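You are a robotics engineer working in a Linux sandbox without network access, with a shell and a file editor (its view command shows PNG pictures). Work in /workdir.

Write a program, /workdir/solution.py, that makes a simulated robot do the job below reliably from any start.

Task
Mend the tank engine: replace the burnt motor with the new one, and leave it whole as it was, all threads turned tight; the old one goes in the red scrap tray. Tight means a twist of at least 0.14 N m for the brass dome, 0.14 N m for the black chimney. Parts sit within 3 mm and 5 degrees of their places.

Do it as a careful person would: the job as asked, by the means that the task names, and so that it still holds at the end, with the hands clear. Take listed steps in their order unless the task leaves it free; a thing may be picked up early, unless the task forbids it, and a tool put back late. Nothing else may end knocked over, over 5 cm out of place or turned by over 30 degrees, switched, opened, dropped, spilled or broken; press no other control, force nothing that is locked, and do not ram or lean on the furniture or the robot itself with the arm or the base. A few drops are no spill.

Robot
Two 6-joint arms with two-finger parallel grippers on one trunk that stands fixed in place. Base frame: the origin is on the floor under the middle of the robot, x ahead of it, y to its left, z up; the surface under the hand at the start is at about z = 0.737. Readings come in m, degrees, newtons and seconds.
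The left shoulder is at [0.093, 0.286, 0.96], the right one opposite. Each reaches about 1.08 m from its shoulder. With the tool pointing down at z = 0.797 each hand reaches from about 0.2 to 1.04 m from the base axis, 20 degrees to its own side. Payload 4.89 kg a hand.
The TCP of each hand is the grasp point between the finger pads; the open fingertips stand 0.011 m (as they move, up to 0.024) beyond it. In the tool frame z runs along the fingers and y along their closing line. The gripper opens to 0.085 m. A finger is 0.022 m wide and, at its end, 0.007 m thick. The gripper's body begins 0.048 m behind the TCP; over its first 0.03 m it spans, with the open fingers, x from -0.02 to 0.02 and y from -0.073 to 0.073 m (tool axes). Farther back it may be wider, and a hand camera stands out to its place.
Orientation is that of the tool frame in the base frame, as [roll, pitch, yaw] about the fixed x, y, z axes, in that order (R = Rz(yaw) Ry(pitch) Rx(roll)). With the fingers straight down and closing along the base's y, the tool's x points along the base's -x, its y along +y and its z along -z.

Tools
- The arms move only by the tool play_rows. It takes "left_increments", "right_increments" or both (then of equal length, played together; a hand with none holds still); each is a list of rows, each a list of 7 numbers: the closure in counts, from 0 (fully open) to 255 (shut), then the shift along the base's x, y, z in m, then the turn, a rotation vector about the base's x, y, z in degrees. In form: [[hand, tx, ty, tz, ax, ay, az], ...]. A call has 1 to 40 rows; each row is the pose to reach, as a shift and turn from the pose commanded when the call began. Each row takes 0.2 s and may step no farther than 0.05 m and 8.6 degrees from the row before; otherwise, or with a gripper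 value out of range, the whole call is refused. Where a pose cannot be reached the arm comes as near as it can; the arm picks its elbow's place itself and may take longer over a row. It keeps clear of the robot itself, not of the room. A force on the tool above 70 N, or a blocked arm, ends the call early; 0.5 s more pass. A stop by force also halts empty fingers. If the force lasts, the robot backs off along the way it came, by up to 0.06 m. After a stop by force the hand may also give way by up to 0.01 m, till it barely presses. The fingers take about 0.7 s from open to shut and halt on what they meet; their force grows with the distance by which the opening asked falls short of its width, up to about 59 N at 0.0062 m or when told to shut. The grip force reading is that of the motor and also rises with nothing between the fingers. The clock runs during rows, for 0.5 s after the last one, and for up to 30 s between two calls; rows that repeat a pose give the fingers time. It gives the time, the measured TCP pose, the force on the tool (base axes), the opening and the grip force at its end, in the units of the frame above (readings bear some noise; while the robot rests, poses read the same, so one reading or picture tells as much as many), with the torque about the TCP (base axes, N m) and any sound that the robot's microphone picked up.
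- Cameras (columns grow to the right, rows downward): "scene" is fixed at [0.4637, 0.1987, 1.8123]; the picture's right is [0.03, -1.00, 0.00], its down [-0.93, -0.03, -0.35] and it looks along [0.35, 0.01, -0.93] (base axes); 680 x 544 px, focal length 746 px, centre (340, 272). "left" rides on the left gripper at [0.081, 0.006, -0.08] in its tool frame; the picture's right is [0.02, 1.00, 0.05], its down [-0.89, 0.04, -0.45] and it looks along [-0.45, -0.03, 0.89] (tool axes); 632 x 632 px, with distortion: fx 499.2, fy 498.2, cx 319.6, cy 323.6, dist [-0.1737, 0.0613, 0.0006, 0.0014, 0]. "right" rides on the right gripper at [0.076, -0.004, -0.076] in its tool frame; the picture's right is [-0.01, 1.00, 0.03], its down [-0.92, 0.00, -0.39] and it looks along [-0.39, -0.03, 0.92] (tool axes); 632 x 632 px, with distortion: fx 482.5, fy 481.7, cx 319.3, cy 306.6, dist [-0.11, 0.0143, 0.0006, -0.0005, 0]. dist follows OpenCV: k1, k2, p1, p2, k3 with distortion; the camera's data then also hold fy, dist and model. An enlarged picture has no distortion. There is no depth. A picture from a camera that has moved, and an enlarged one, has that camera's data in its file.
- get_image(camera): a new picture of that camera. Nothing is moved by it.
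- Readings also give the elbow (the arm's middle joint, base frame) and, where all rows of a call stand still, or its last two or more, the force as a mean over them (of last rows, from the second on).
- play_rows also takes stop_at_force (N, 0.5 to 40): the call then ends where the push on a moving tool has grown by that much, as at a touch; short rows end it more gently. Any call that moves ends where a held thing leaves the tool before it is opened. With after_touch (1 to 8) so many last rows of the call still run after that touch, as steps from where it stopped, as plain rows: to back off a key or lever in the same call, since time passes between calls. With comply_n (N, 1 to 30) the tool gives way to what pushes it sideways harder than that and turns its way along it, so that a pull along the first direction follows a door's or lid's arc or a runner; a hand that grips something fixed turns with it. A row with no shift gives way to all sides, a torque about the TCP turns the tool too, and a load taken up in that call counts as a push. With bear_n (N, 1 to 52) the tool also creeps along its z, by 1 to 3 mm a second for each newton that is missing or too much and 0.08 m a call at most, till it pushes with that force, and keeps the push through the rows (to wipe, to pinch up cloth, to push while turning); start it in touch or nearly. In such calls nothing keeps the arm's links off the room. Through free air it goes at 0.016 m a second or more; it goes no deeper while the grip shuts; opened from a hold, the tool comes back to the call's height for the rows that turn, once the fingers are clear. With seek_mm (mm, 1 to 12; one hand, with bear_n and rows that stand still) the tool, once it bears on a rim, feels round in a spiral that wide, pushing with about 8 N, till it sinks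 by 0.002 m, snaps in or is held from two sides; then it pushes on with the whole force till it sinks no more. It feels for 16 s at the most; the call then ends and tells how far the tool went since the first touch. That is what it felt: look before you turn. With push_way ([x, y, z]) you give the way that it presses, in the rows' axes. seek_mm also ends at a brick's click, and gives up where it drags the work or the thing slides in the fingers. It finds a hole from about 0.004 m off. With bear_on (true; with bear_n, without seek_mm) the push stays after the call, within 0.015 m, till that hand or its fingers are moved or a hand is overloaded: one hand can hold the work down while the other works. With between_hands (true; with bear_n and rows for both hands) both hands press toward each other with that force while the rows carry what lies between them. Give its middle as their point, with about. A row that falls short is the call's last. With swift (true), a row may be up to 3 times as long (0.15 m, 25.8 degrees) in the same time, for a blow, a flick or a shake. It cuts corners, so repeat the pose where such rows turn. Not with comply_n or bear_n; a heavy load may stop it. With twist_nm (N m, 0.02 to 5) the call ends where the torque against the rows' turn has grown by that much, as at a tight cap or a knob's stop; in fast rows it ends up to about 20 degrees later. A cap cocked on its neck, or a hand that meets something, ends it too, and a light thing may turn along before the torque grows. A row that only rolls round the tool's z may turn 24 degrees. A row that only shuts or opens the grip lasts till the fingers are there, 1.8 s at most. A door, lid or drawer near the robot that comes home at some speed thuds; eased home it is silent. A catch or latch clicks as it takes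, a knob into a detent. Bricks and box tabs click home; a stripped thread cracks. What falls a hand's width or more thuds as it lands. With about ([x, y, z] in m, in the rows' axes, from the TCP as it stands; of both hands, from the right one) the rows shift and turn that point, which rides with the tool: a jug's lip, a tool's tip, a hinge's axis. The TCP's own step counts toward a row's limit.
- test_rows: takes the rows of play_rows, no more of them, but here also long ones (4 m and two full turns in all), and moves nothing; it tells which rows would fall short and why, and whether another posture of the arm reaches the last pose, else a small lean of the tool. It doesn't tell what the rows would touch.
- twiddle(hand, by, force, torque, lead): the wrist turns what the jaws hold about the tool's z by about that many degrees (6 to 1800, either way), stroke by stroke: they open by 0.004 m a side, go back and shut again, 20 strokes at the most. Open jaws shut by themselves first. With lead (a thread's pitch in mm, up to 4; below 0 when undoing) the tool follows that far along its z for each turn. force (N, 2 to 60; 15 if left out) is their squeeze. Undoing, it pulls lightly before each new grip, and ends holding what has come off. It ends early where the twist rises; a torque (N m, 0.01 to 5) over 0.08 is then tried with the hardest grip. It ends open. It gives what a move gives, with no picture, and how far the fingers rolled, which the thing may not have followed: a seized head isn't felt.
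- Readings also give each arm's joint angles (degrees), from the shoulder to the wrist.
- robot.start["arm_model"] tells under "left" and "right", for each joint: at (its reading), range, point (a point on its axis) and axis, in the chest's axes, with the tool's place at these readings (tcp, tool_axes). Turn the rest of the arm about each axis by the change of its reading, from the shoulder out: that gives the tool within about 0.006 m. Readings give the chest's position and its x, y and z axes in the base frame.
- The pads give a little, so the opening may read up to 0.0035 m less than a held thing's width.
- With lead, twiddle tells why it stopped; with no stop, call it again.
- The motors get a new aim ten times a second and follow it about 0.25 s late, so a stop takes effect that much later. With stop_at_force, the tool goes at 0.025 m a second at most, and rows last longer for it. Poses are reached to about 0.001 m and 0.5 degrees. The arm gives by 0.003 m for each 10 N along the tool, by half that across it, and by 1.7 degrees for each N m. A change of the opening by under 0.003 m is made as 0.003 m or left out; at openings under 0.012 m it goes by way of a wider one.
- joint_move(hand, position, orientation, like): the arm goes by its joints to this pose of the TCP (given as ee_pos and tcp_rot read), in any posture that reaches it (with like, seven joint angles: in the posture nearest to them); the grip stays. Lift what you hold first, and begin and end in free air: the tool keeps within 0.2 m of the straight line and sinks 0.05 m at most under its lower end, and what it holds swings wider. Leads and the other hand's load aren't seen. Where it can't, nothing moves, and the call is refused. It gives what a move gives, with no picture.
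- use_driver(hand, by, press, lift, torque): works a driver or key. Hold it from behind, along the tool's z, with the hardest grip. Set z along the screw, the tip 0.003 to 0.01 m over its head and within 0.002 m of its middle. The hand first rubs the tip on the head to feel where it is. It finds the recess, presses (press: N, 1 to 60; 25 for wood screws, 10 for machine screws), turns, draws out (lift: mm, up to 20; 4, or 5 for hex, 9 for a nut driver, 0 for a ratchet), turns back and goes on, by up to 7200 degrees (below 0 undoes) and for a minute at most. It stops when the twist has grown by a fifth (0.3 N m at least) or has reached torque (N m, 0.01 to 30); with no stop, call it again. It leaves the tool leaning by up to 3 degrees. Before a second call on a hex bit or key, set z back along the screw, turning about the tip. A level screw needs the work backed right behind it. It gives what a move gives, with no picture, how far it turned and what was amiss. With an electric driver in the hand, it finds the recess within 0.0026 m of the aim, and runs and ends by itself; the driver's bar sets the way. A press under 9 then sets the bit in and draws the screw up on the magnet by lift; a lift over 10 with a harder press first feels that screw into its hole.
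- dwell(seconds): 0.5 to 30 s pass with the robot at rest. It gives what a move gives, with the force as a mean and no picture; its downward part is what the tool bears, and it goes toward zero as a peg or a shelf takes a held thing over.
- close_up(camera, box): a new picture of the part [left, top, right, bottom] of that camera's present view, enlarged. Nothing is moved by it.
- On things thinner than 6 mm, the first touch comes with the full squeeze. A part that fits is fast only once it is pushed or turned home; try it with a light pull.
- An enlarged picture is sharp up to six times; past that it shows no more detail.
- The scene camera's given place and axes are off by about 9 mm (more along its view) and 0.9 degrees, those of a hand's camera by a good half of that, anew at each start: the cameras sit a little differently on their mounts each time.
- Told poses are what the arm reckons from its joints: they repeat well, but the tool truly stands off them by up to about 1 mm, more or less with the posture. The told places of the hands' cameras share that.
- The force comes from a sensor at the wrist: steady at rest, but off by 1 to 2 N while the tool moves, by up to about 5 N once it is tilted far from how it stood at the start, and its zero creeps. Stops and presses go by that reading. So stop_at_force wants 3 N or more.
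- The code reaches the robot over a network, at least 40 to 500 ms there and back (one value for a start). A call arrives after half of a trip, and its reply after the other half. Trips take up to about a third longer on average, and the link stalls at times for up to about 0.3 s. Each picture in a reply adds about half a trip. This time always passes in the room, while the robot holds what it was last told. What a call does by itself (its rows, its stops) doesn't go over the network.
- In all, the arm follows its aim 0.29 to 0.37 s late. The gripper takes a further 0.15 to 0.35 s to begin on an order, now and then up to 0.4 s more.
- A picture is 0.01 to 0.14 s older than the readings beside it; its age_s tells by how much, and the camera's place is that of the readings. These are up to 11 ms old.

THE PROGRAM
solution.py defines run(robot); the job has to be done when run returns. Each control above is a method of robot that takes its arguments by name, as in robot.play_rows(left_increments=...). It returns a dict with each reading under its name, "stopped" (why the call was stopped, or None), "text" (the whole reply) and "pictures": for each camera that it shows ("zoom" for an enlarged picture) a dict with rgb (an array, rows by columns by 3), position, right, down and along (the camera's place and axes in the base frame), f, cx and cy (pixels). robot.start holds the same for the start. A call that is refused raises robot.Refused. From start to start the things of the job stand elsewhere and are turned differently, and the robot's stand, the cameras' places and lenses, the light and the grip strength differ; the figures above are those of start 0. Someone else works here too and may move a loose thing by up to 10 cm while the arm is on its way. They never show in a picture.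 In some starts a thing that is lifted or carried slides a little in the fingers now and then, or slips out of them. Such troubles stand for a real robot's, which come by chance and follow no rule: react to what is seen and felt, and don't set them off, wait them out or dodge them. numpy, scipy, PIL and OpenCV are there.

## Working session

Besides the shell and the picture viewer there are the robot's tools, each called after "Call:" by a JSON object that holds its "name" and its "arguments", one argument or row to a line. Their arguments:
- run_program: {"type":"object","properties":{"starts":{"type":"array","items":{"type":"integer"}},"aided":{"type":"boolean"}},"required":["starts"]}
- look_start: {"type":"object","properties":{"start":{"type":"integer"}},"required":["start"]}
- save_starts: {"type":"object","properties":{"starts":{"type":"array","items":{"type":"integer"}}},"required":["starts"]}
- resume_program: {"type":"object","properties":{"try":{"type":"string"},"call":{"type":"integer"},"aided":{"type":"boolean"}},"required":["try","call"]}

Start 0 reads:
clock: 0.0
left_ee_pos: [0.4751, 0.3848, 1.088]
left_tcp_rot: [180.0, 0.0, -179.9]
left_force: [-0.4, 0.1, -0.2]
left_moment: [-0.02, -0.07, 0.0]
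left_gripper_width: 0.0852
left_grip_force: 0.0
left_joint angles: [-13.9, -12.9, 0.0, 109.3, 96.5, 90.0, -13.8]
left_elbow: [-0.03, 0.3911, 1.374]
right_ee_pos: [0.5547, -0.0814, 1.0458]
right_tcp_rot: [179.9, 0.0, -179.9]
right_force: [0.0, 0.0, -0.1]
right_moment: [0.0, 0.0, -0.01]
right_gripper_width: 0.0852
right_grip_force: 0.1
right_joint angles: [21.4, 13.8, 0.0, 88.7, 102.5, 89.9, 21.4]
right_elbow: [0.1519, -0.3759, 1.3731]
chest position: [-0.0, -0.0001, 0.96]
chest axes: [[1.0, 0.0003, 0.0], [-0.0003, 1.0, 0.0], [0.0, 0.0, 1.0]]
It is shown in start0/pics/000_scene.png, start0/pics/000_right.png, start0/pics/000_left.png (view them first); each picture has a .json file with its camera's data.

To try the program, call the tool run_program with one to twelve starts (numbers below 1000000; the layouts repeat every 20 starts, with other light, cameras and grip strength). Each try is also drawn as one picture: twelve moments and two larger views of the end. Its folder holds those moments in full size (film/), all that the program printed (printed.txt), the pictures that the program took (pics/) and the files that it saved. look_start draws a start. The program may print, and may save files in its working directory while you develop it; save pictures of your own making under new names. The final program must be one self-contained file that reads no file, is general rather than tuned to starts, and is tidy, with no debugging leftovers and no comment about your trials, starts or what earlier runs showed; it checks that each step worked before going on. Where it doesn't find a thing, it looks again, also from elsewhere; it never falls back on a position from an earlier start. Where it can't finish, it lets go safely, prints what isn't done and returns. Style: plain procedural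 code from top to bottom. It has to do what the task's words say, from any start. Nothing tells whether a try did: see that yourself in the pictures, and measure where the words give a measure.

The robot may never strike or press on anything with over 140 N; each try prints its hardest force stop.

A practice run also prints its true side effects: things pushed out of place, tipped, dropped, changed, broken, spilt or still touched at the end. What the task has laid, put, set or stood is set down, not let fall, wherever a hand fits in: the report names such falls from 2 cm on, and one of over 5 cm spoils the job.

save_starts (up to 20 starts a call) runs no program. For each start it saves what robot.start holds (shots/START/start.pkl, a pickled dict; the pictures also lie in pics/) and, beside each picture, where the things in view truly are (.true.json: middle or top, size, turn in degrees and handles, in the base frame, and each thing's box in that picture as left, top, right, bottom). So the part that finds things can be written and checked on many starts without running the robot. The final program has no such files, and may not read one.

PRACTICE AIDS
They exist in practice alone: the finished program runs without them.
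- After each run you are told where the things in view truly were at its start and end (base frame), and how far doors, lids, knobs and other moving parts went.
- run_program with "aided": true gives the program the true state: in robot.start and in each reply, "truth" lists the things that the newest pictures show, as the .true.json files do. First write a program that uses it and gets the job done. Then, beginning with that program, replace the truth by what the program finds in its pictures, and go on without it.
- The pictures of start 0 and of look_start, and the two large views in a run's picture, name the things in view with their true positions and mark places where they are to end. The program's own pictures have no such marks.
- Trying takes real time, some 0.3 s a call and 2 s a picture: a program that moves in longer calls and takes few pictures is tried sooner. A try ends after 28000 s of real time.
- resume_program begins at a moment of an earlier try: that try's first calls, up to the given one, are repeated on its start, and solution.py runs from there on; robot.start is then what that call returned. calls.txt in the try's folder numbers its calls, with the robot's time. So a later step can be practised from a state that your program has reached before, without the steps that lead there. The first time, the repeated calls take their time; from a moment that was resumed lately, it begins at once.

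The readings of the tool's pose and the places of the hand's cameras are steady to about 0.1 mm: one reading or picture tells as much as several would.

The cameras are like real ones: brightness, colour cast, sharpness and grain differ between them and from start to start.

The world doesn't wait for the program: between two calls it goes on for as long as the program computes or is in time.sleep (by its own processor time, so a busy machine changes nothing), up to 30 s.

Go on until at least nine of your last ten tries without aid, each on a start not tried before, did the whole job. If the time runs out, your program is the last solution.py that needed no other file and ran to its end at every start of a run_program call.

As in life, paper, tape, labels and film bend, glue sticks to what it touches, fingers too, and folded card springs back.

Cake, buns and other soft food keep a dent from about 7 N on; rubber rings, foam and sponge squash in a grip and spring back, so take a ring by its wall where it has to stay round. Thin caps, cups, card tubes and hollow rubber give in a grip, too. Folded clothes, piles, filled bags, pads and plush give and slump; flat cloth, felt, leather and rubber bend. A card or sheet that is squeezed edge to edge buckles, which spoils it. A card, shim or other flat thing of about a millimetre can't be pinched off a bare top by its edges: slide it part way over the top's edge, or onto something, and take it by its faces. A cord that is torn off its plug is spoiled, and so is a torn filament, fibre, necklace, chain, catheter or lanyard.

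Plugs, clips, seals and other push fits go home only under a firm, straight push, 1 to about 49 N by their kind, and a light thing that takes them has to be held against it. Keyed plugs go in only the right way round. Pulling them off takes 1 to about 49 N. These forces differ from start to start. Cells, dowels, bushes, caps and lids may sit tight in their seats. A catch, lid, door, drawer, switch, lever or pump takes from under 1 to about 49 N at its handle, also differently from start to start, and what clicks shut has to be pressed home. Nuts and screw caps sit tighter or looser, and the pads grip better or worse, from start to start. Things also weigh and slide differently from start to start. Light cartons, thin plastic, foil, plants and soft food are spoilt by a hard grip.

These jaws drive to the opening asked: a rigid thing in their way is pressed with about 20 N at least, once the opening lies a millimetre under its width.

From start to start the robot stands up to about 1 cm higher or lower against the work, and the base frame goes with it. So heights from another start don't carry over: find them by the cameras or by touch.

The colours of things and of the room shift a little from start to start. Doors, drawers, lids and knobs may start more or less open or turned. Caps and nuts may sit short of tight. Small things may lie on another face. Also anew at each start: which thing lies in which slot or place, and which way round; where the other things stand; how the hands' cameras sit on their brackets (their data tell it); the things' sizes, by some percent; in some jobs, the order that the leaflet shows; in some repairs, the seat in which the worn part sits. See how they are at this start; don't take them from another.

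```bash
cd /workdir; ls -laR . | head -50; cat start0/pics/*.json; nproc; python3 -c "import cv2, scipy, numpy; print(cv2.__version__, scipy.__version__, numpy.__version__)"
```

```text
.:
total 16
drwxr-xr-x  4 agent agent 4096 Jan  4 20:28 .
drwxr-xr-x 22 root  root  4096 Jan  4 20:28 ..
drwxr-xr-x  2 agent agent 4096 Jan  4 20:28 pics
drwxr-xr-x  3 agent agent 4096 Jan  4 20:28 start0

./pics:
total 8
drwxr-xr-x 2 agent agent 4096 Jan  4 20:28 .
drwxr-xr-x 4 agent agent 4096 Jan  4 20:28 ..

./start0:
total 12
drwxr-xr-x 3 agent agent 4096 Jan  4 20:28 .
drwxr-xr-x 4 agent agent 4096 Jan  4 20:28 ..
drwxr-xr-x 2 agent agent 4096 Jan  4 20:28 pics

./start0/pics:
total 1552
drwxr-xr-x 2 agent agent   4096 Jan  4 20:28 .
drwxr-xr-x 3 agent agent   4096 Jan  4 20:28 ..
-rw-r--r-- 1 agent agent    276 Jan  1  1970 000_left.json
-rw-r--r-- 1 agent agent 408838 Jan  1  1970 000_left.png
-rw-r--r-- 1 agent agent    274 Jan  1  1970 000_right.json
-rw-r--r-- 1 agent agent 523653 Jan  1  1970 000_right.png
-rw-r--r-- 1 agent agent    197 Jan  1  1970 000_scene.json
-rw-r--r-- 1 agent agent 634767 Jan  1  1970 000_scene.png
{"position": [0.394, 0.3898, 1.169], "right": [-0.0195, 0.9986, -0.0493], "down": [0.8924, 0.0396, 0.4495], "along": [0.4509, -0.0352, -0.8919], "f": 499.2, "cx": 319.6, "cy": 323.6, "fy": 498.2, "dist": [-0.1737, 0.0613, 0.0006, 0.0014, 0], "model": "radial", "age_s": 0.045}{"position": [0.4778, -0.0862, 1.122], "right": [0.0066, 0.9995, -0.0337], "down": [0.9204, 0.0071, 0.391], "along": [0.391, -0.0336, -0.9198], "f": 482.5, "cx": 319.3, "cy": 306.6, "fy": 481.7, "dist": [-0.11, 0.0143, 0.0006, -0.0005, 0], "model": "radial", "age_s": 0.037}{"position": [0.4637, 0.1987, 1.8123], "right": [0.0279, -0.9996, 0.0], "down": [-0.9345, -0.0261, -0.355], "along":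 [0.3548, 0.0099, -0.9349], "f": 745.7, "cx": 340.0, "cy": 272.0, "age_s": 0.095}2
4.12.0 1.16.1 2.3.5
```

View /workdir/start0/pics/000_scene.png

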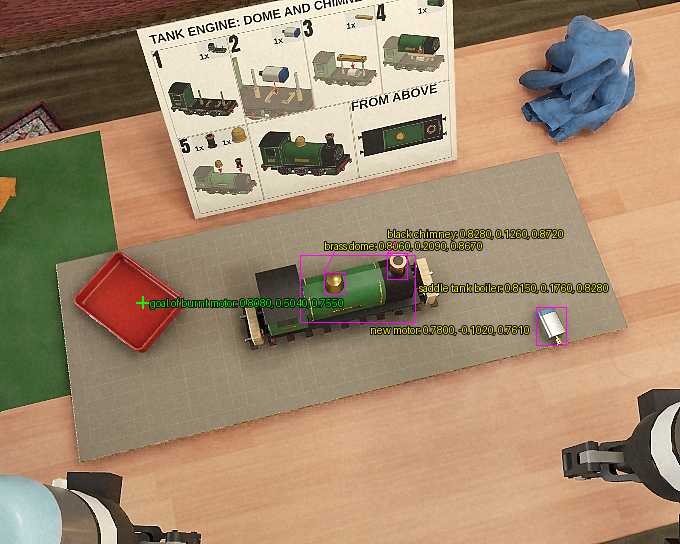

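View /workdir/start0/pics/000_right.png

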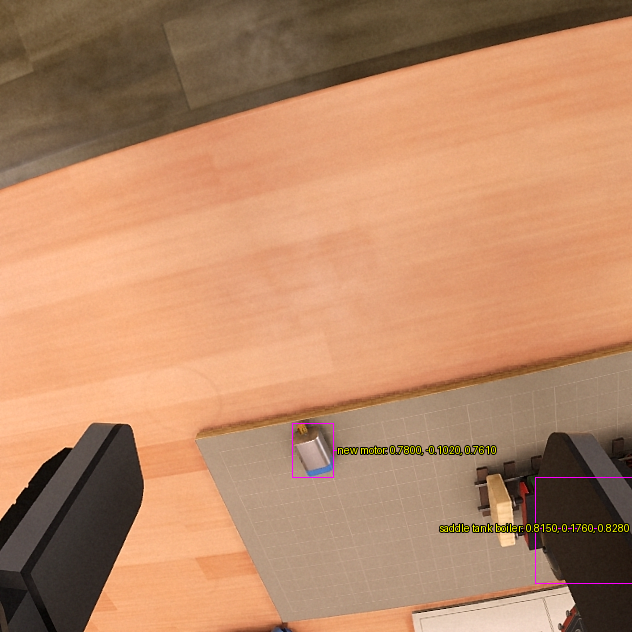

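View /workdir/start0/pics/000_left.png

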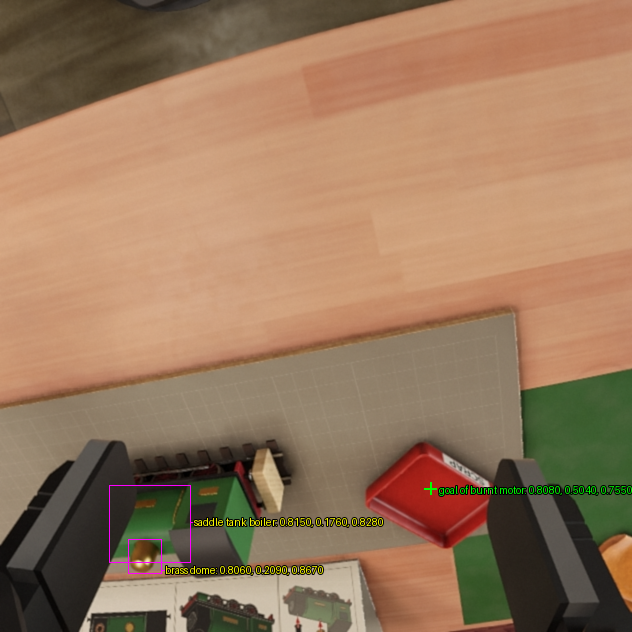

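Call:
{"name": "save_starts", "arguments": {
  "starts": [0,1,2,3,4,5,6,7,8,9,10,11,12,13,14,15,16,17,18,19]
}}

```text
shots/0: start.pkl, pics/000_scene.true.json, pics/000_right.true.json, pics/000_left.true.json
shots/1: start.pkl, pics/000_scene.true.json, pics/000_right.true.json, pics/000_left.true.json
shots/2: start.pkl, pics/000_scene.true.json, pics/000_right.true.json, pics/000_left.true.json
shots/3: start.pkl, pics/000_scene.true.json, pics/000_right.true.json, pics/000_left.true.json
shots/4: start.pkl, pics/000_scene.true.json, pics/000_right.true.json, pics/000_left.true.json
shots/5: start.pkl, pics/000_scene.true.json, pics/000_right.true.json, pics/000_left.true.json
shots/6: start.pkl, pics/000_scene.true.json, pics/000_right.true.json, pics/000_left.true.json
shots/7: start.pkl, pics/000_scene.true.json, pics/000_right.true.json, pics/000_left.true.json
shots/8: start.pkl, pics/000_scene.true.json, pics/000_right.true.json, pics/000_left.true.json
shots/9: start.pkl, pics/000_scene.true.json, pics/000_right.true.json, pics/000_left.true.json
shots/10: start.pkl, pics/000_scene.true.json, pics/000_right.true.json, pics/000_left.true.json
shots/11: start.pkl, pics/000_scene.true.json, pics/000_right.true.json, pics/000_left.true.json
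shots/12: start.pkl, pics/000_scene.true.json, pics/000_right.true.json, pics/000_left.true.json
shots/13: start.pkl, pics/000_scene.true.json, pics/000_right.true.json, pics/000_left.true.json
shots/14: start.pkl, pics/000_scene.true.json, pics/000_right.true.json, pics/000_left.true.json
shots/15: start.pkl, pics/000_scene.true.json, pics/000_right.true.json, pics/000_left.true.json
shots/16: start.pkl, pics/000_scene.true.json, pics/000_right.true.json, pics/000_left.true.json
shots/17: start.pkl, pics/000_scene.true.json, pics/000_right.true.json, pics/000_left.true.json
shots/18: start.pkl, pics/000_scene.true.json, pics/000_right.true.json, pics/000_left.true.json
shots/19: start.pkl, pics/000_scene.true.json, pics/000_right.true.json, pics/000_left.true.json
```

```bash
cd /workdir; ls -R shots/0; for f in shots/0/pics/*.true.json; do echo $f; cat $f; echo; done; python3 -c "
import pickle
d=pickle.load(open('shots/0/start.pkl','rb'))
for k,v in d.items():
    if k=='pictures':
        for c,p in v.items(): print(c,{a:(b if a!='rgb' else b.shape) for a,b in p.items()})
    else: print(k,':',v)
"
```

```text
shots/0:
pics
start.pkl

shots/0/pics:
000_left.json
000_left.png
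000_left.true.json
000_right.json
000_right.png
000_right.true.json
000_scene.json
000_scene.png
000_scene.true.json
shots/0/pics/000_left.true.json
{"time_s": 0.0, "things": [{"name": "new motor", "centre": [0.78, -0.102, 0.761], "size": [0.051, 0.026, 0.021], "yaw": 21.0, "tilt": 0, "foot_top_z": [0.751, 0.772]}, {"name": "saddle tank boiler", "centre": [0.815, 0.176, 0.828], "size": [0.153, 0.051, 0.053], "yaw": -75.0, "tilt": 0, "foot_top_z": [0.801, 0.855], "box": [109, 485, 190, 562]}, {"name": "brass dome", "centre": [0.806, 0.209, 0.867], "size": [0.027, 0.027, 0.024], "yaw": 55.0, "tilt": 0, "foot_top_z": [0.855, 0.879], "box": [128, 539, 161, 573]}, {"name": "black chimney", "centre": [0.828, 0.126, 0.872], "size": [0.025, 0.025, 0.036], "yaw": -75.0, "tilt": 0, "foot_top_z": [0.855, 0.89]}, {"name": "engine scrap", "top": [0.808, 0.504, 0.755], "size": [0.123, 0.093], "yaw": -125.0}]}
shots/0/pics/000_right.true.json
{"time_s": 0.0, "things": [{"name": "new motor", "centre": [0.78, -0.102, 0.761], "size": [0.051, 0.026, 0.021], "yaw": 21.0, "tilt": 0, "foot_top_z": [0.751, 0.772], "box": [292, 423, 333, 477]}, {"name": "saddle tank boiler", "centre": [0.815, 0.176, 0.828], "size": [0.153, 0.051, 0.053], "yaw": -75.0, "tilt": 0, "foot_top_z": [0.801, 0.855], "box": [535, 477, 660, 583]}, {"name": "brass dome", "centre": [0.806, 0.209, 0.867], "size": [0.027, 0.027, 0.024], "yaw": 55.0, "tilt": 0, "foot_top_z": [0.855, 0.879]}, {"name": "black chimney", "centre": [0.828, 0.126, 0.872], "size": [0.025, 0.025, 0.036], "yaw": -75.0, "tilt": 0, "foot_top_z": [0.855, 0.89]}, {"name": "engine scrap", "top": [0.808, 0.504, 0.755], "size": [0.123, 0.093], "yaw": -125.0}]}
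shots/0/pics/000_scene.true.json
{"time_s": 0.0, "things": [{"name": "new motor", "centre": [0.78, -0.102, 0.761], "size": [0.051, 0.026, 0.021], "yaw": 21.0, "tilt": 0, "foot_top_z": [0.751, 0.772], "box": [536, 307, 566, 345]}, {"name": "saddle tank boiler", "centre": [0.815, 0.176, 0.828], "size": [0.153, 0.051, 0.053], "yaw": -75.0, "tilt": 0, "foot_top_z": [0.801, 0.855], "box": [300, 255, 415, 322]}, {"name": "brass dome", "centre": [0.806, 0.209, 0.867], "size": [0.027, 0.027, 0.024], "yaw": 55.0, "tilt": 0, "foot_top_z": [0.855, 0.879], "box": [324, 272, 344, 294]}, {"name": "black chimney", "centre": [0.828, 0.126, 0.872], "size": [0.025, 0.025, 0.036], "yaw": -75.0, "tilt": 0, "foot_top_z": [0.855, 0.89], "box": [387, 253, 407, 279]}, {"name": "engine scrap", "top": [0.808, 0.504, 0.755], "size": [0.123, 0.093], "yaw": -125.0}]}
stopped : None
text : clock: 0.0
left_ee_pos: [0.4751, 0.3848, 1.088]
left_tcp_rot: [180.0, 0.0, -179.9]
left_force: [-0.4, 0.1, -0.2]
left_moment: [-0.02, -0.07, 0.0]
left_gripper_width: 0.0852
left_grip_force: 0.0
left_joint angles: [-13.9, -12.9, 0.0, 109.3, 96.5, 90.0, -13.8]
left_elbow: [-0.03, 0.3911, 1.374]
right_ee_pos: [0.5547, -0.0814, 1.0458]
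right_tcp_rot: [179.9, 0.0, -179.9]
right_force: [0.0, 0.0, -0.1]
right_moment: [0.0, 0.0, -0.01]
right_gripper_width: 0.0852
right_grip_force: 0.1
right_joint angles: [21.4, 13.8, 0.0, 88.7, 102.5, 89.9, 21.4]
right_elbow: [0.1519, -0.3759, 1.3731]
chest position: [-0.0, -0.0001, 0.96]
chest axes: [[1.0, 0.0003, 0.0], [-0.0003, 1.0, 0.0], [0.0, 0.0, 1.0]]
clock : 0.0
left_ee_pos : [0.4751, 0.3848, 1.088]
left_tcp_rot : [180.0, 0.0, -179.9]
left_force : [-0.4, 0.1, -0.2]
left_moment : [-0.02, -0.07, 0.0]
left_gripper_width : 0.0852
left_grip_force : 0.0
left_joint angles : [-13.9, -12.9, 0.0, 109.3, 96.5, 90.0, -13.8]
left_elbow : [-0.03, 0.3911, 1.374]
right_ee_pos : [0.5547, -0.0814, 1.0458]
right_tcp_rot : [179.9, 0.0, -179.9]
right_force : [0.0, 0.0, -0.1]
right_moment : [0.0, 0.0, -0.01]
right_gripper_width : 0.0852
right_grip_force : 0.1
right_joint angles : [21.4, 13.8, 0.0, 88.7, 102.5, 89.9, 21.4]
right_elbow : [0.1519, -0.3759, 1.3731]
chest position : [-0.0, -0.0001, 0.96]
chest axes : [[1.0, 0.0003, 0.0], [-0.0003, 1.0, 0.0], [0.0, 0.0, 1.0]]
scene {'position': array([0.4637, 0.1987, 1.8123]), 'right': array([ 0.0279, -0.9996,  0.    ]), 'down': array([-0.9345, -0.0261, -0.355 ]), 'along': array([ 0.3548,  0.0099, -0.9349]), 'f': 745.7, 'cx': 340.0, 'cy': 272.0, 'age_s': 0.095, 'rgb': (544, 680, 3)}
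right {'position': array([ 0.4778, -0.0862,  1.122 ]), 'right': array([ 0.0066,  0.9995, -0.0337]), 'down': array([0.9204, 0.0071, 0.391 ]), 'along': array([ 0.391 , -0.0336, -0.9198]), 'f': 482.5, 'cx': 319.3, 'cy': 306.6, 'fy': 481.7, 'dist': array([-0.11  ,  0.0143,  0.0006, -0.0005,  0.    ]), 'model': 'radial', 'age_s': 0.037, 'rgb': (632, 632, 3)}
left {'position': array([0.394 , 0.3898, 1.169 ]), 'right': array([-0.0195,  0.9986, -0.0493]), 'down': array([0.8924, 0.0396, 0.4495]), 'along': array([ 0.4509, -0.0352, -0.8919]), 'f': 499.2, 'cx': 319.6, 'cy': 323.6, 'fy': 498.2, 'dist': array([-0.1737,  0.0613,  0.0006,  0.0014,  0.    ]), 'model': 'radial', 'age_s': 0.045, 'rgb': (632, 632, 3)}
arm_model : {'left': {'at': [-13.85, -12.86, 0.01, 109.34, 96.45, 90.05, -13.81], 'range': [[-170.0, 170.0], [-95.0, 112.0], [0.0, 0.0], [2.0, 164.0], [-66.0, 273.0], [-170.0, 170.0], [-175.0, 175.0]], 'point': [[0.06, 0.42, 0.0], [0.093, 0.286, 0.0], [0.093, 0.286, 0.0], [-0.0301, 0.3906, 0.4143], [0.348, 0.4838, 0.3701], [0.3784, 0.3605, 0.3701], [0.4755, 0.3845, 0.2701]], 'axis': [[0.0, 0.0, -1.0], [-0.2395, 0.9709, 0.0], [0.0, 0.0, 0.0], [-0.2395, 0.9709, 0.0], [0.2395, -0.9709, 0.0], [0.9709, 0.2395, -0.0005], [0.0007, -0.0007, 1.0]], 'slides': [False, False, False, False, False, False, False], 'tcp': [0.4754, 0.3846, 0.128], 'tool_axes': [[-1.0, -0.0008, 0.0007], [-0.0008, 1.0, 0.0007], [-0.0007, 0.0007, -1.0]]}, 'right': {'at': [21.43, 13.77, 0.0, 88.72, 102.52, 89.93, 21.39], 'range': [[-170.0, 170.0], [-95.0, 112.0], [0.0, 0.0], [2.0, 164.0], [-66.0, 273.0], [-170.0, 170.0], [-175.0, 175.0]], 'point': [[0.06, -0.42, 0.0], [0.0096, -0.2915, 0.0], [0.0096, -0.2915, 0.0], [0.1516, -0.3765, 0.4128], [0.5079, -0.2367, 0.328], [0.4615, -0.1185, 0.328], [0.5546, -0.0818, 0.228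]], 'axis': [[0.0, 0.0, 1.0], [-0.3653, 0.9309, 0.0], [0.0, 0.0, 0.0], [-0.3653, 0.9309, 0.0], [0.3653, -0.9309, 0.0], [-0.9309, -0.3653, -0.0004], [-0.0001, 0.0013, -1.0]], 'slides': [False, False, False, False, False, False, False], 'tcp': [0.5546, -0.0816, 0.086], 'tool_axes': [[-1.0, -0.0007, 0.0001], [-0.0007, 1.0, 0.0013], [-0.0001, 0.0013, -1.0]]}}
```

```bash
cd /workdir; mkdir -p tmp; python3 -c "
import pickle, numpy as np, cv2
ims=[]
for s in range(20):
    d=pickle.load(open(f'shots/{s}/start.pkl','rb'))
    im=np.ascontiguousarray(d['pictures']['scene']['rgb'][:,:,::-1])
    cv2.putText(im,str(s),(10,30),0,1,(255,255,0),2)
    ims.append(im)
for k in range(4):
    sub=ims[k*6:k*6+6]
    while len(sub)<6: sub.append(np.zeros_like(ims[0]))
    cv2.imwrite(f'tmp/m{k}.png',np.vstack([np.hstack(sub[:3]),np.hstack(sub[3:])]))
"
```

```text
(no output)
```

View /workdir/tmp/m0.png

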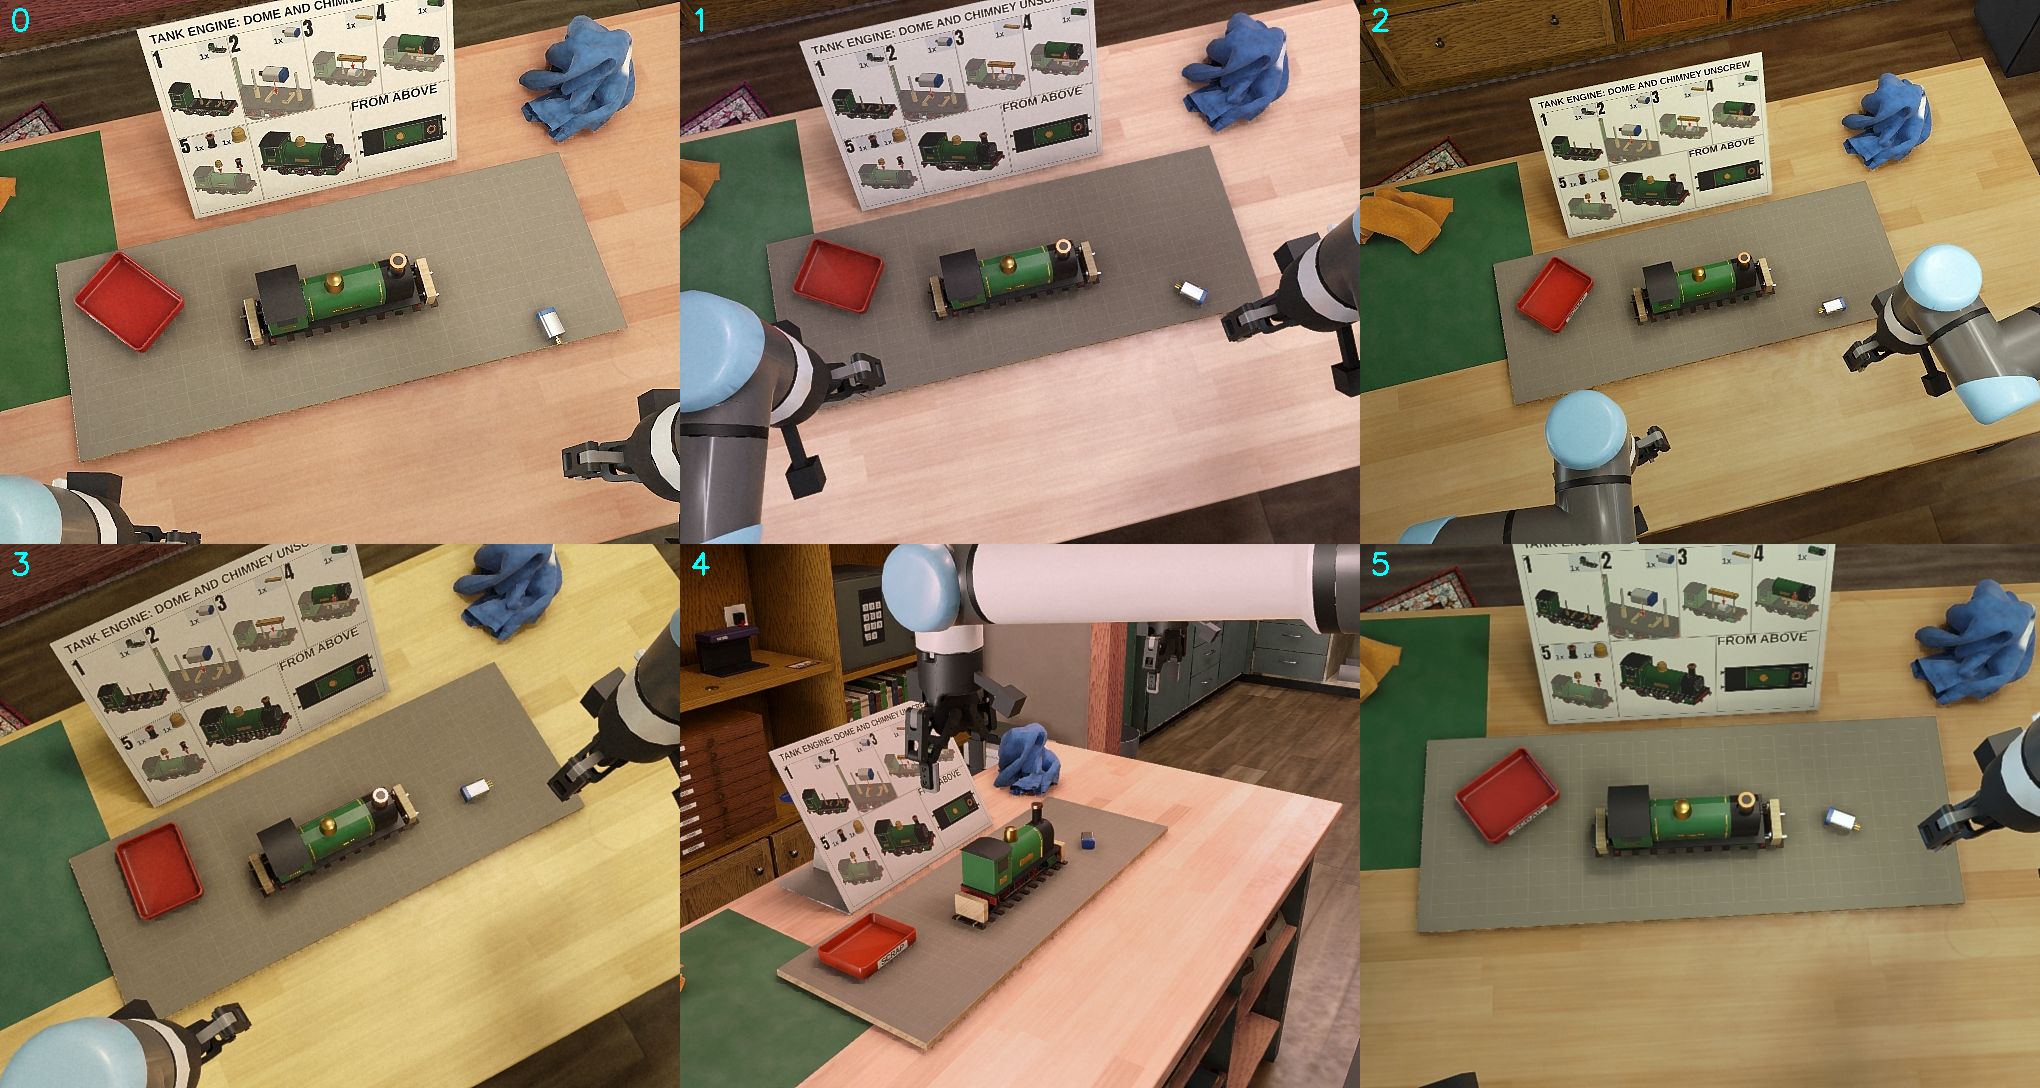

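```bash
cd /workdir; python3 -c "
import json,pickle
for s in range(20):
    t=json.load(open(f'shots/{s}/pics/000_scene.true.json'))['things']
    d=pickle.load(open(f'shots/{s}/start.pkl','rb'))
    print(s, d['left_ee_pos'],d['right_ee_pos'], d['pictures']['scene']['position'])
    for x in t: print('    ',x['name'][:8],x.get('centre',x.get('top')),x['size'],x['yaw'],x.get('tilt'),x.get('foot_top_z'))
"
```

```text
0 [0.4751, 0.3848, 1.088] [0.5547, -0.0814, 1.0458] [0.4637 0.1987 1.8123]
     new moto [0.78, -0.102, 0.761] [0.051, 0.026, 0.021] 21.0 0 [0.751, 0.772]
     saddle t [0.815, 0.176, 0.828] [0.153, 0.051, 0.053] -75.0 0 [0.801, 0.855]
     brass do [0.806, 0.209, 0.867] [0.027, 0.027, 0.024] 55.0 0 [0.855, 0.879]
     black ch [0.828, 0.126, 0.872] [0.025, 0.025, 0.036] -75.0 0 [0.855, 0.89]
     engine s [0.808, 0.504, 0.755] [0.123, 0.093] -125.0 None None
1 [0.5413, 0.1435, 1.1022] [0.4859, -0.343, 1.0854] [ 0.4075 -0.0453  1.7957]
     new moto [0.604, -0.366, 0.756] [0.049, 0.025, 0.02] -135.0 0 [0.746, 0.766]
     saddle t [0.698, -0.129, 0.821] [0.148, 0.05, 0.052] -93.0 0 [0.795, 0.846]
     brass do [0.7, -0.096, 0.858] [0.026, 0.026, 0.023] -93.0 0 [0.846, 0.869]
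     black ch [0.695, -0.178, 0.864] [0.024, 0.024, 0.034] -164.0 0 [0.847, 0.881]
     engine s [0.788, 0.162, 0.75] [0.116, 0.089] 56.0 None None
     tank eng [0.7, -0.104, 0.81] [0.225, 0.071, 0.113] -93.0 0 [0.753, 0.866]
     red scra [0.788, 0.162, 0.758] [0.121, 0.095, 0.024] 56.0 0 [0.746, 0.77]
2 [0.5465, 0.1254, 1.0865] [0.5431, -0.2887, 1.0509] [0.3723 0.0697 2.0882]
     new moto [0.709, -0.339, 0.759] [0.049, 0.025, 0.02] -97.0 0 [0.749, 0.769]
     saddle t [0.832, -0.158, 0.824] [0.148, 0.05, 0.052] -101.0 0 [0.798, 0.85]
     brass do [0.839, -0.125, 0.861] [0.026, 0.026, 0.023] -101.0 0 [0.85, 0.873]
     black ch [0.823, -0.206, 0.867] [0.024, 0.024, 0.034] 48.0 0 [0.85, 0.884]
     engine s [0.951, 0.123, 0.753] [0.119, 0.09] -57.0 None None
     tank eng [0.837, -0.133, 0.813] [0.226, 0.071, 0.114] -101.0 0 [0.756, 0.87]
3 [0.6056, 0.1481, 1.0812] [0.6078, -0.3633, 1.0843] [ 0.5492 -0.0055  1.7654]
     new moto [0.712, -0.357, 0.77] [0.048, 0.024, 0.019] 79.0 0 [0.76, 0.779]
     saddle t [0.767, -0.154, 0.832] [0.144, 0.048, 0.05] -98.0 0 [0.807, 0.857]
     brass do [0.771, -0.122, 0.868] [0.025, 0.025, 0.022] -98.0 0 [0.857, 0.879]
     black ch [0.76, -0.201, 0.874] [0.023, 0.023, 0.033] 131.0 0 [0.858, 0.891]
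     engine s [0.88, 0.108, 0.764] [0.117, 0.091] 170.0 None None
     tank eng [0.77, -0.13, 0.821] [0.219, 0.069, 0.11] -98.0 0 [0.766, 0.876]
     red scra [0.88, 0.108, 0.771] [0.123, 0.096, 0.022] 170.0 0 [0.76, 0.782]
     engine p [0.788, -0.132, 0.775] [0.741, 0.278, 0.057] -98.0 0 [0.747, 0.803]
4 [0.6486, 0.2973, 1.0887] [0.6515, -0.3475, 1.0549] [0.1173 0.9663 1.4224]
     new moto [0.728, -0.212, 0.758] [0.05, 0.025, 0.02] 121.0 0 [0.747, 0.768]
     saddle t [0.754, -0.012, 0.823] [0.15, 0.05, 0.052] -91.0 0 [0.797, 0.849]
     brass do [0.754, 0.021, 0.86] [0.026, 0.026, 0.023] -91.0 0 [0.849, 0.872]
     black ch [0.753, -0.062, 0.866] [0.024, 0.024, 0.035] -91.0 0 [0.849, 0.884]
     engine s [0.839, 0.289, 0.751] [0.118, 0.092] -89.0 None None
     red scra [0.839, 0.289, 0.759] [0.124, 0.097, 0.022] -89.0 0 [0.747, 0.77]
     tank eng [0.754, 0.013, 0.812] [0.228, 0.071, 0.115] -91.0 0 [0.754, 0.869]
5 [0.4729, 0.039, 1.1192] [0.6028, -0.4794, 1.103] [ 0.4988 -0.1577  1.8168]
     new moto [0.723, -0.447, 0.77] [0.05, 0.025, 0.021] 51.0 0 [0.759, 0.78]
     saddle t [0.774, -0.253, 0.836] [0.152, 0.051, 0.053] -105.0 0 [0.809, 0.862]
     brass do [0.782, -0.22, 0.874] [0.026, 0.026, 0.023] -34.0 0 [0.862, 0.886]
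     black ch [0.761, -0.302, 0.88] [0.024, 0.024, 0.035] -105.0 0 [0.862, 0.897]
     engine s [0.91, 0.009, 0.763] [0.119, 0.09] -69.0 None None
     tank eng [0.78, -0.228, 0.824] [0.231, 0.072, 0.116] -105.0 0 [0.766, 0.882]
6 [0.6897, 0.3734, 1.0653] [0.5347, -0.1684, 1.064] [0.2502 0.3202 1.6782]
     new moto [0.738, -0.229, 0.77] [0.05, 0.025, 0.02] -12.0 0 [0.76, 0.78]
     saddle t [0.757, 0.027, 0.836] [0.151, 0.051, 0.052] -77.0 0 [0.809, 0.862]
     brass do [0.749, 0.059, 0.873] [0.026, 0.026, 0.023] -77.0 0 [0.862, 0.885]
     black ch [0.768, -0.022, 0.88] [0.024, 0.024, 0.035] 173.0 0 [0.862, 0.897]
     engine s [0.763, 0.33, 0.764] [0.123, 0.094] 127.0 None None
     red scra [0.763, 0.33, 0.771] [0.129, 0.1, 0.023] 127.0 0 [0.76, 0.783]
     tank eng [0.751, 0.052, 0.824] [0.229, 0.072, 0.115] -77.0 0 [0.767, 0.882]
     engine p [0.77, 0.056, 0.776] [0.778, 0.292, 0.059] -77.0 0 [0.746, 0.805]
7 [0.6021, 0.4584, 1.1524] [0.4672, -0.0827, 1.1377] [0.3948 0.3058 1.7659]
     new moto [0.711, -0.123, 0.767] [0.051, 0.026, 0.021] 150.0 0 [0.757, 0.778]
     saddle t [0.745, 0.11, 0.834] [0.154, 0.052, 0.054] -81.0 0 [0.807, 0.861]
     brass do [0.74, 0.144, 0.874] [0.027, 0.027, 0.024] -139.0 0 [0.862, 0.886]
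     black ch [0.753, 0.06, 0.879] [0.025, 0.025, 0.036] -81.0 0 [0.861, 0.897]
     engine s [0.804, 0.409, 0.761] [0.115, 0.092] -159.0 None None
     red scra [0.804, 0.409, 0.768] [0.121, 0.098, 0.023] -159.0 0 [0.757, 0.78]
8 [0.6161, 0.4365, 1.0644] [0.5945, -0.1528, 1.036] [0.3743 0.1469 1.7911]
     new moto [0.659, -0.068, 0.754] [0.049, 0.025, 0.02] -112.0 0 [0.744, 0.765]
     saddle t [0.72, 0.143, 0.819] [0.148, 0.05, 0.052] -82.0 0 [0.793, 0.845]
     brass do [0.716, 0.176, 0.857] [0.026, 0.026, 0.023] 175.0 0 [0.845, 0.868]
     black ch [0.727, 0.094, 0.862] [0.024, 0.024, 0.034] -82.0 0 [0.845, 0.879]
     engine s [0.76, 0.445, 0.748] [0.115, 0.093] -32.0 None None
     red scra [0.76, 0.445, 0.756] [0.12, 0.099, 0.023] -32.0 0 [0.744, 0.768]
     tank eng [0.717, 0.168, 0.808] [0.225, 0.071, 0.113] -82.0 0 [0.751, 0.864]
     engine p [0.736, 0.171, 0.76] [0.764, 0.286, 0.058] -82.0 0 [0.731, 0.789]
9 [0.5138, 0.3421, 1.0517] [0.5553, -0.075, 1.0679] [0.4044 0.8423 1.4184]
     new moto [0.732, -0.118, 0.763] [0.049, 0.025, 0.02] 4.0 0 [0.753, 0.773]
     saddle t [0.738, 0.171, 0.827] [0.148, 0.05, 0.051] -81.0 0 [0.801, 0.853]
     brass do [0.733, 0.203, 0.864] [0.026, 0.026, 0.023] -81.0 0 [0.853, 0.876]
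     black ch [0.746, 0.122, 0.87] [0.024, 0.024, 0.034] -81.0 0 [0.853, 0.887]
     engine s [0.775, 0.446, 0.757] [0.117, 0.093] -85.0 None None
     tank eng [0.734, 0.196, 0.816] [0.225, 0.071, 0.113] -81.0 0 [0.759, 0.873]
     red scra [0.775, 0.446, 0.764] [0.123, 0.099, 0.023] -85.0 0 [0.753, 0.776]
     engine p [0.753, 0.199, 0.768] [0.762, 0.286, 0.058] -81.0 0 [0.739, 0.798]
10 [0.6144, 0.439, 1.1352] [0.4727, -0.0369, 1.105] [ 0.3212 -0.0224  2.1007]
     new moto [0.774, -0.083, 0.757] [0.049, 0.025, 0.02] 135.0 0 [0.747, 0.767]
     saddle t [0.759, 0.19, 0.821] [0.147, 0.049, 0.051] -76.0 0 [0.795, 0.846]
     brass do [0.751, 0.222, 0.858] [0.026, 0.026, 0.023] 23.0 0 [0.847, 0.869]
     black ch [0.771, 0.143, 0.864] [0.024, 0.024, 0.034] -119.0 0 [0.847, 0.881]
     engine s [0.752, 0.485, 0.751] [0.117, 0.088] 169.0 None None
     tank eng [0.753, 0.214, 0.81] [0.223, 0.07, 0.112] -76.0 0 [0.754, 0.866]
     red scra [0.752, 0.485, 0.759] [0.123, 0.093, 0.023] 169.0 0 [0.747, 0.77]
11 [0.4738, 0.0283, 1.1574] [0.4816, -0.353, 1.1045] [ 3.6760e-01 -1.0000e-04  1.7798e+00]
     new moto [0.539, -0.387, 0.764] [0.049, 0.025, 0.02] -147.0 22 [0.745, 0.783]
     saddle t [0.705, -0.18, 0.832] [0.146, 0.049, 0.051] -98.0 0 [0.807, 0.858]
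     brass do [0.709, -0.148, 0.869] [0.025, 0.025, 0.023] 32.0 0 [0.858, 0.881]
     black ch [0.698, -0.229, 0.875] [0.024, 0.024, 0.034] -98.0 0 [0.858, 0.892]
     engine s [0.802, 0.076, 0.763] [0.117, 0.091] 6.0 None None
     tank eng [0.708, -0.156, 0.821] [0.223, 0.07, 0.112] -98.0 0 [0.765, 0.877]
12 [0.5469, 0.1239, 1.0444] [0.6257, -0.2887, 1.1387] [ 5.6860e-01 -1.3000e-03  1.7919e+00]
     new moto [0.689, -0.339, 0.761] [0.048, 0.024, 0.019] -133.0 0 [0.751, 0.771]
     saddle t [0.806, -0.112, 0.823] [0.143, 0.048, 0.05] -91.0 0 [0.798, 0.848]
     brass do [0.806, -0.08, 0.86] [0.025, 0.025, 0.022] 118.0 0 [0.849, 0.871]
     black ch [0.805, -0.16, 0.866] [0.023, 0.023, 0.033] -131.0 0 [0.849, 0.882]
     engine s [0.869, 0.157, 0.755] [0.117, 0.09] -169.0 None None
     tank eng [0.806, -0.087, 0.813] [0.218, 0.068, 0.11] -91.0 0 [0.758, 0.868]
     red scra [0.869, 0.157, 0.763] [0.122, 0.096, 0.024] -169.0 0 [0.751, 0.775]
13 [0.63, 0.2091, 1.0854] [0.6664, -0.3885, 1.0675] [ 0.6026 -0.04    1.7777]
     new moto [0.763, -0.36, 0.765] [0.049, 0.025, 0.02] 18.0 0 [0.755, 0.775]
     saddle t [0.818, -0.151, 0.83] [0.148, 0.05, 0.052] -93.0 0 [0.804, 0.856]
     brass do [0.82, -0.118, 0.867] [0.026, 0.026, 0.023] -93.0 0 [0.855, 0.878]
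     black ch [0.815, -0.2, 0.873] [0.024, 0.024, 0.034] -93.0 0 [0.855, 0.89]
     engine s [0.899, 0.115, 0.759] [0.117, 0.092] 21.0 None None
     tank eng [0.819, -0.126, 0.819] [0.225, 0.071, 0.113] -93.0 0 [0.762, 0.875]
     red scra [0.899, 0.115, 0.766] [0.123, 0.098, 0.022] 21.0 0 [0.755, 0.778]
     engine p [0.838, -0.127, 0.771] [0.764, 0.286, 0.058] -93.0 0 [0.742, 0.8]
14 [0.5959, 0.1287, 1.0407] [0.5672, -0.3223, 1.0447] [0.4738 0.0446 1.7801]
     new moto [0.66, -0.299, 0.756] [0.049, 0.025, 0.02] -82.0 0 [0.746, 0.766]
     saddle t [0.793, -0.129, 0.82] [0.147, 0.049, 0.051] -101.0 0 [0.794, 0.845]
     brass do [0.799, -0.097, 0.857] [0.026, 0.026, 0.023] 162.0 0 [0.846, 0.868]
     black ch [0.784, -0.176, 0.862] [0.024, 0.024, 0.034] -101.0 0 [0.845, 0.879]
     engine s [0.928, 0.156, 0.75] [0.117, 0.09] 121.0 None None
     tank eng [0.797, -0.104, 0.809] [0.223, 0.07, 0.112] -101.0 0 [0.752, 0.865]
     engine p [0.816, -0.108, 0.761] [0.756, 0.284, 0.058] -101.0 0 [0.733, 0.79]
     red scra [0.928, 0.156, 0.758] [0.123, 0.096, 0.024] 121.0 0 [0.746, 0.769]
15 [0.604, 0.5063, 1.1304] [0.5518, -0.0962, 1.1239] [0.5103 0.1004 1.7523]
     new moto [0.764, -0.048, 0.767] [0.048, 0.024, 0.019] 31.0 0 [0.757, 0.777]
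     saddle t [0.728, 0.172, 0.826] [0.144, 0.048, 0.05] -75.0 0 [0.801, 0.852]
     brass do [0.72, 0.203, 0.863] [0.025, 0.025, 0.022] -75.0 0 [0.851, 0.874]
     black ch [0.74, 0.126, 0.868] [0.023, 0.023, 0.033] -147.0 0 [0.851, 0.885]
     engine s [0.743, 0.454, 0.761] [0.115, 0.088] 22.0 None None
     red scra [0.743, 0.454, 0.769] [0.12, 0.094, 0.024] 22.0 0 [0.757, 0.781]
     tank eng [0.722, 0.196, 0.816] [0.219, 0.069, 0.11] -75.0 0 [0.76, 0.872]
16 [0.5954, 0.3838, 1.143] [0.5487, -0.1162, 1.1165] [0.5008 0.0663 1.798 ]
     new moto [0.674, -0.043, 0.748] [0.049, 0.025, 0.02] 84.0 0 [0.738, 0.758]
     saddle t [0.795, 0.151, 0.826] [0.148, 0.05, 0.052] -81.0 0 [0.801, 0.852]
     brass do [0.79, 0.184, 0.864] [0.026, 0.026, 0.023] -81.0 0 [0.852, 0.875]
     black ch [0.803, 0.103, 0.87] [0.024, 0.024, 0.034] -143.0 0 [0.853, 0.887]
     engine s [0.822, 0.46, 0.756] [0.117, 0.089] -112.0 None None
     tank eng [0.791, 0.176, 0.815] [0.226, 0.071, 0.114] -81.0 0 [0.758, 0.872]
17 [0.5599, -0.0004, 1.0718] [0.5263, -0.4008, 1.1211] [ 0.452  -0.1171  1.7574]
     new moto [0.714, -0.464, 0.77] [0.051, 0.026, 0.021] -160.0 0 [0.759, 0.78]
     saddle t [0.767, -0.295, 0.836] [0.153, 0.051, 0.053] -101.0 0 [0.81, 0.863]
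     brass do [0.774, -0.262, 0.875] [0.027, 0.027, 0.024] -12.0 0 [0.863, 0.887]
     black ch [0.758, -0.345, 0.881] [0.025, 0.025, 0.035] -40.0 0 [0.863, 0.898]
     engine s [0.907, -0.015, 0.763] [0.117, 0.094] -55.0 None None
     tank eng [0.772, -0.269, 0.825] [0.232, 0.073, 0.117] -101.0 0 [0.766, 0.883]
18 [0.5185, 0.2123, 1.0945] [0.6024, -0.3027, 1.0959] [ 3.3360e-01 -1.0000e-03  1.7571e+00]
     new moto [0.665, -0.241, 0.766] [0.048, 0.024, 0.02] -7.0 0 [0.756, 0.776]
     saddle t [0.697, -0.021, 0.829] [0.144, 0.048, 0.05] -81.0 0 [0.804, 0.854]
     brass do [0.692, 0.011, 0.866] [0.025, 0.025, 0.022] 114.0 0 [0.854, 0.877]
     black ch [0.705, -0.068, 0.871] [0.023, 0.023, 0.033] -164.0 0 [0.855, 0.888]
     engine s [0.728, 0.262, 0.76] [0.119, 0.093] -90.0 None None
     tank eng [0.694, 0.004, 0.818] [0.22, 0.069, 0.11] -81.0 0 [0.763, 0.873]
     red scra [0.728, 0.262, 0.768] [0.125, 0.099, 0.023] -90.0 0 [0.756, 0.78]
     engine p [0.712, 0.007, 0.772] [0.744, 0.279, 0.057] -81.0 0 [0.743, 0.8]
19 [0.5093, 0.2337, 1.0712] [0.5358, -0.1626, 1.0632] [0.4612 0.0968 1.7544]
     new moto [0.706, -0.184, 0.752] [0.048, 0.024, 0.02] -3.0 0 [0.742, 0.762]
     saddle t [0.852, 0.024, 0.828] [0.144, 0.048, 0.05] -88.0 0 [0.803, 0.853]
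     brass do [0.851, 0.056, 0.865] [0.025, 0.025, 0.022] 145.0 0 [0.853, 0.876]
     black ch [0.854, -0.023, 0.87] [0.023, 0.023, 0.033] -88.0 0 [0.853, 0.886]
     engine s [0.9, 0.318, 0.759] [0.116, 0.09] -94.0 None None
```

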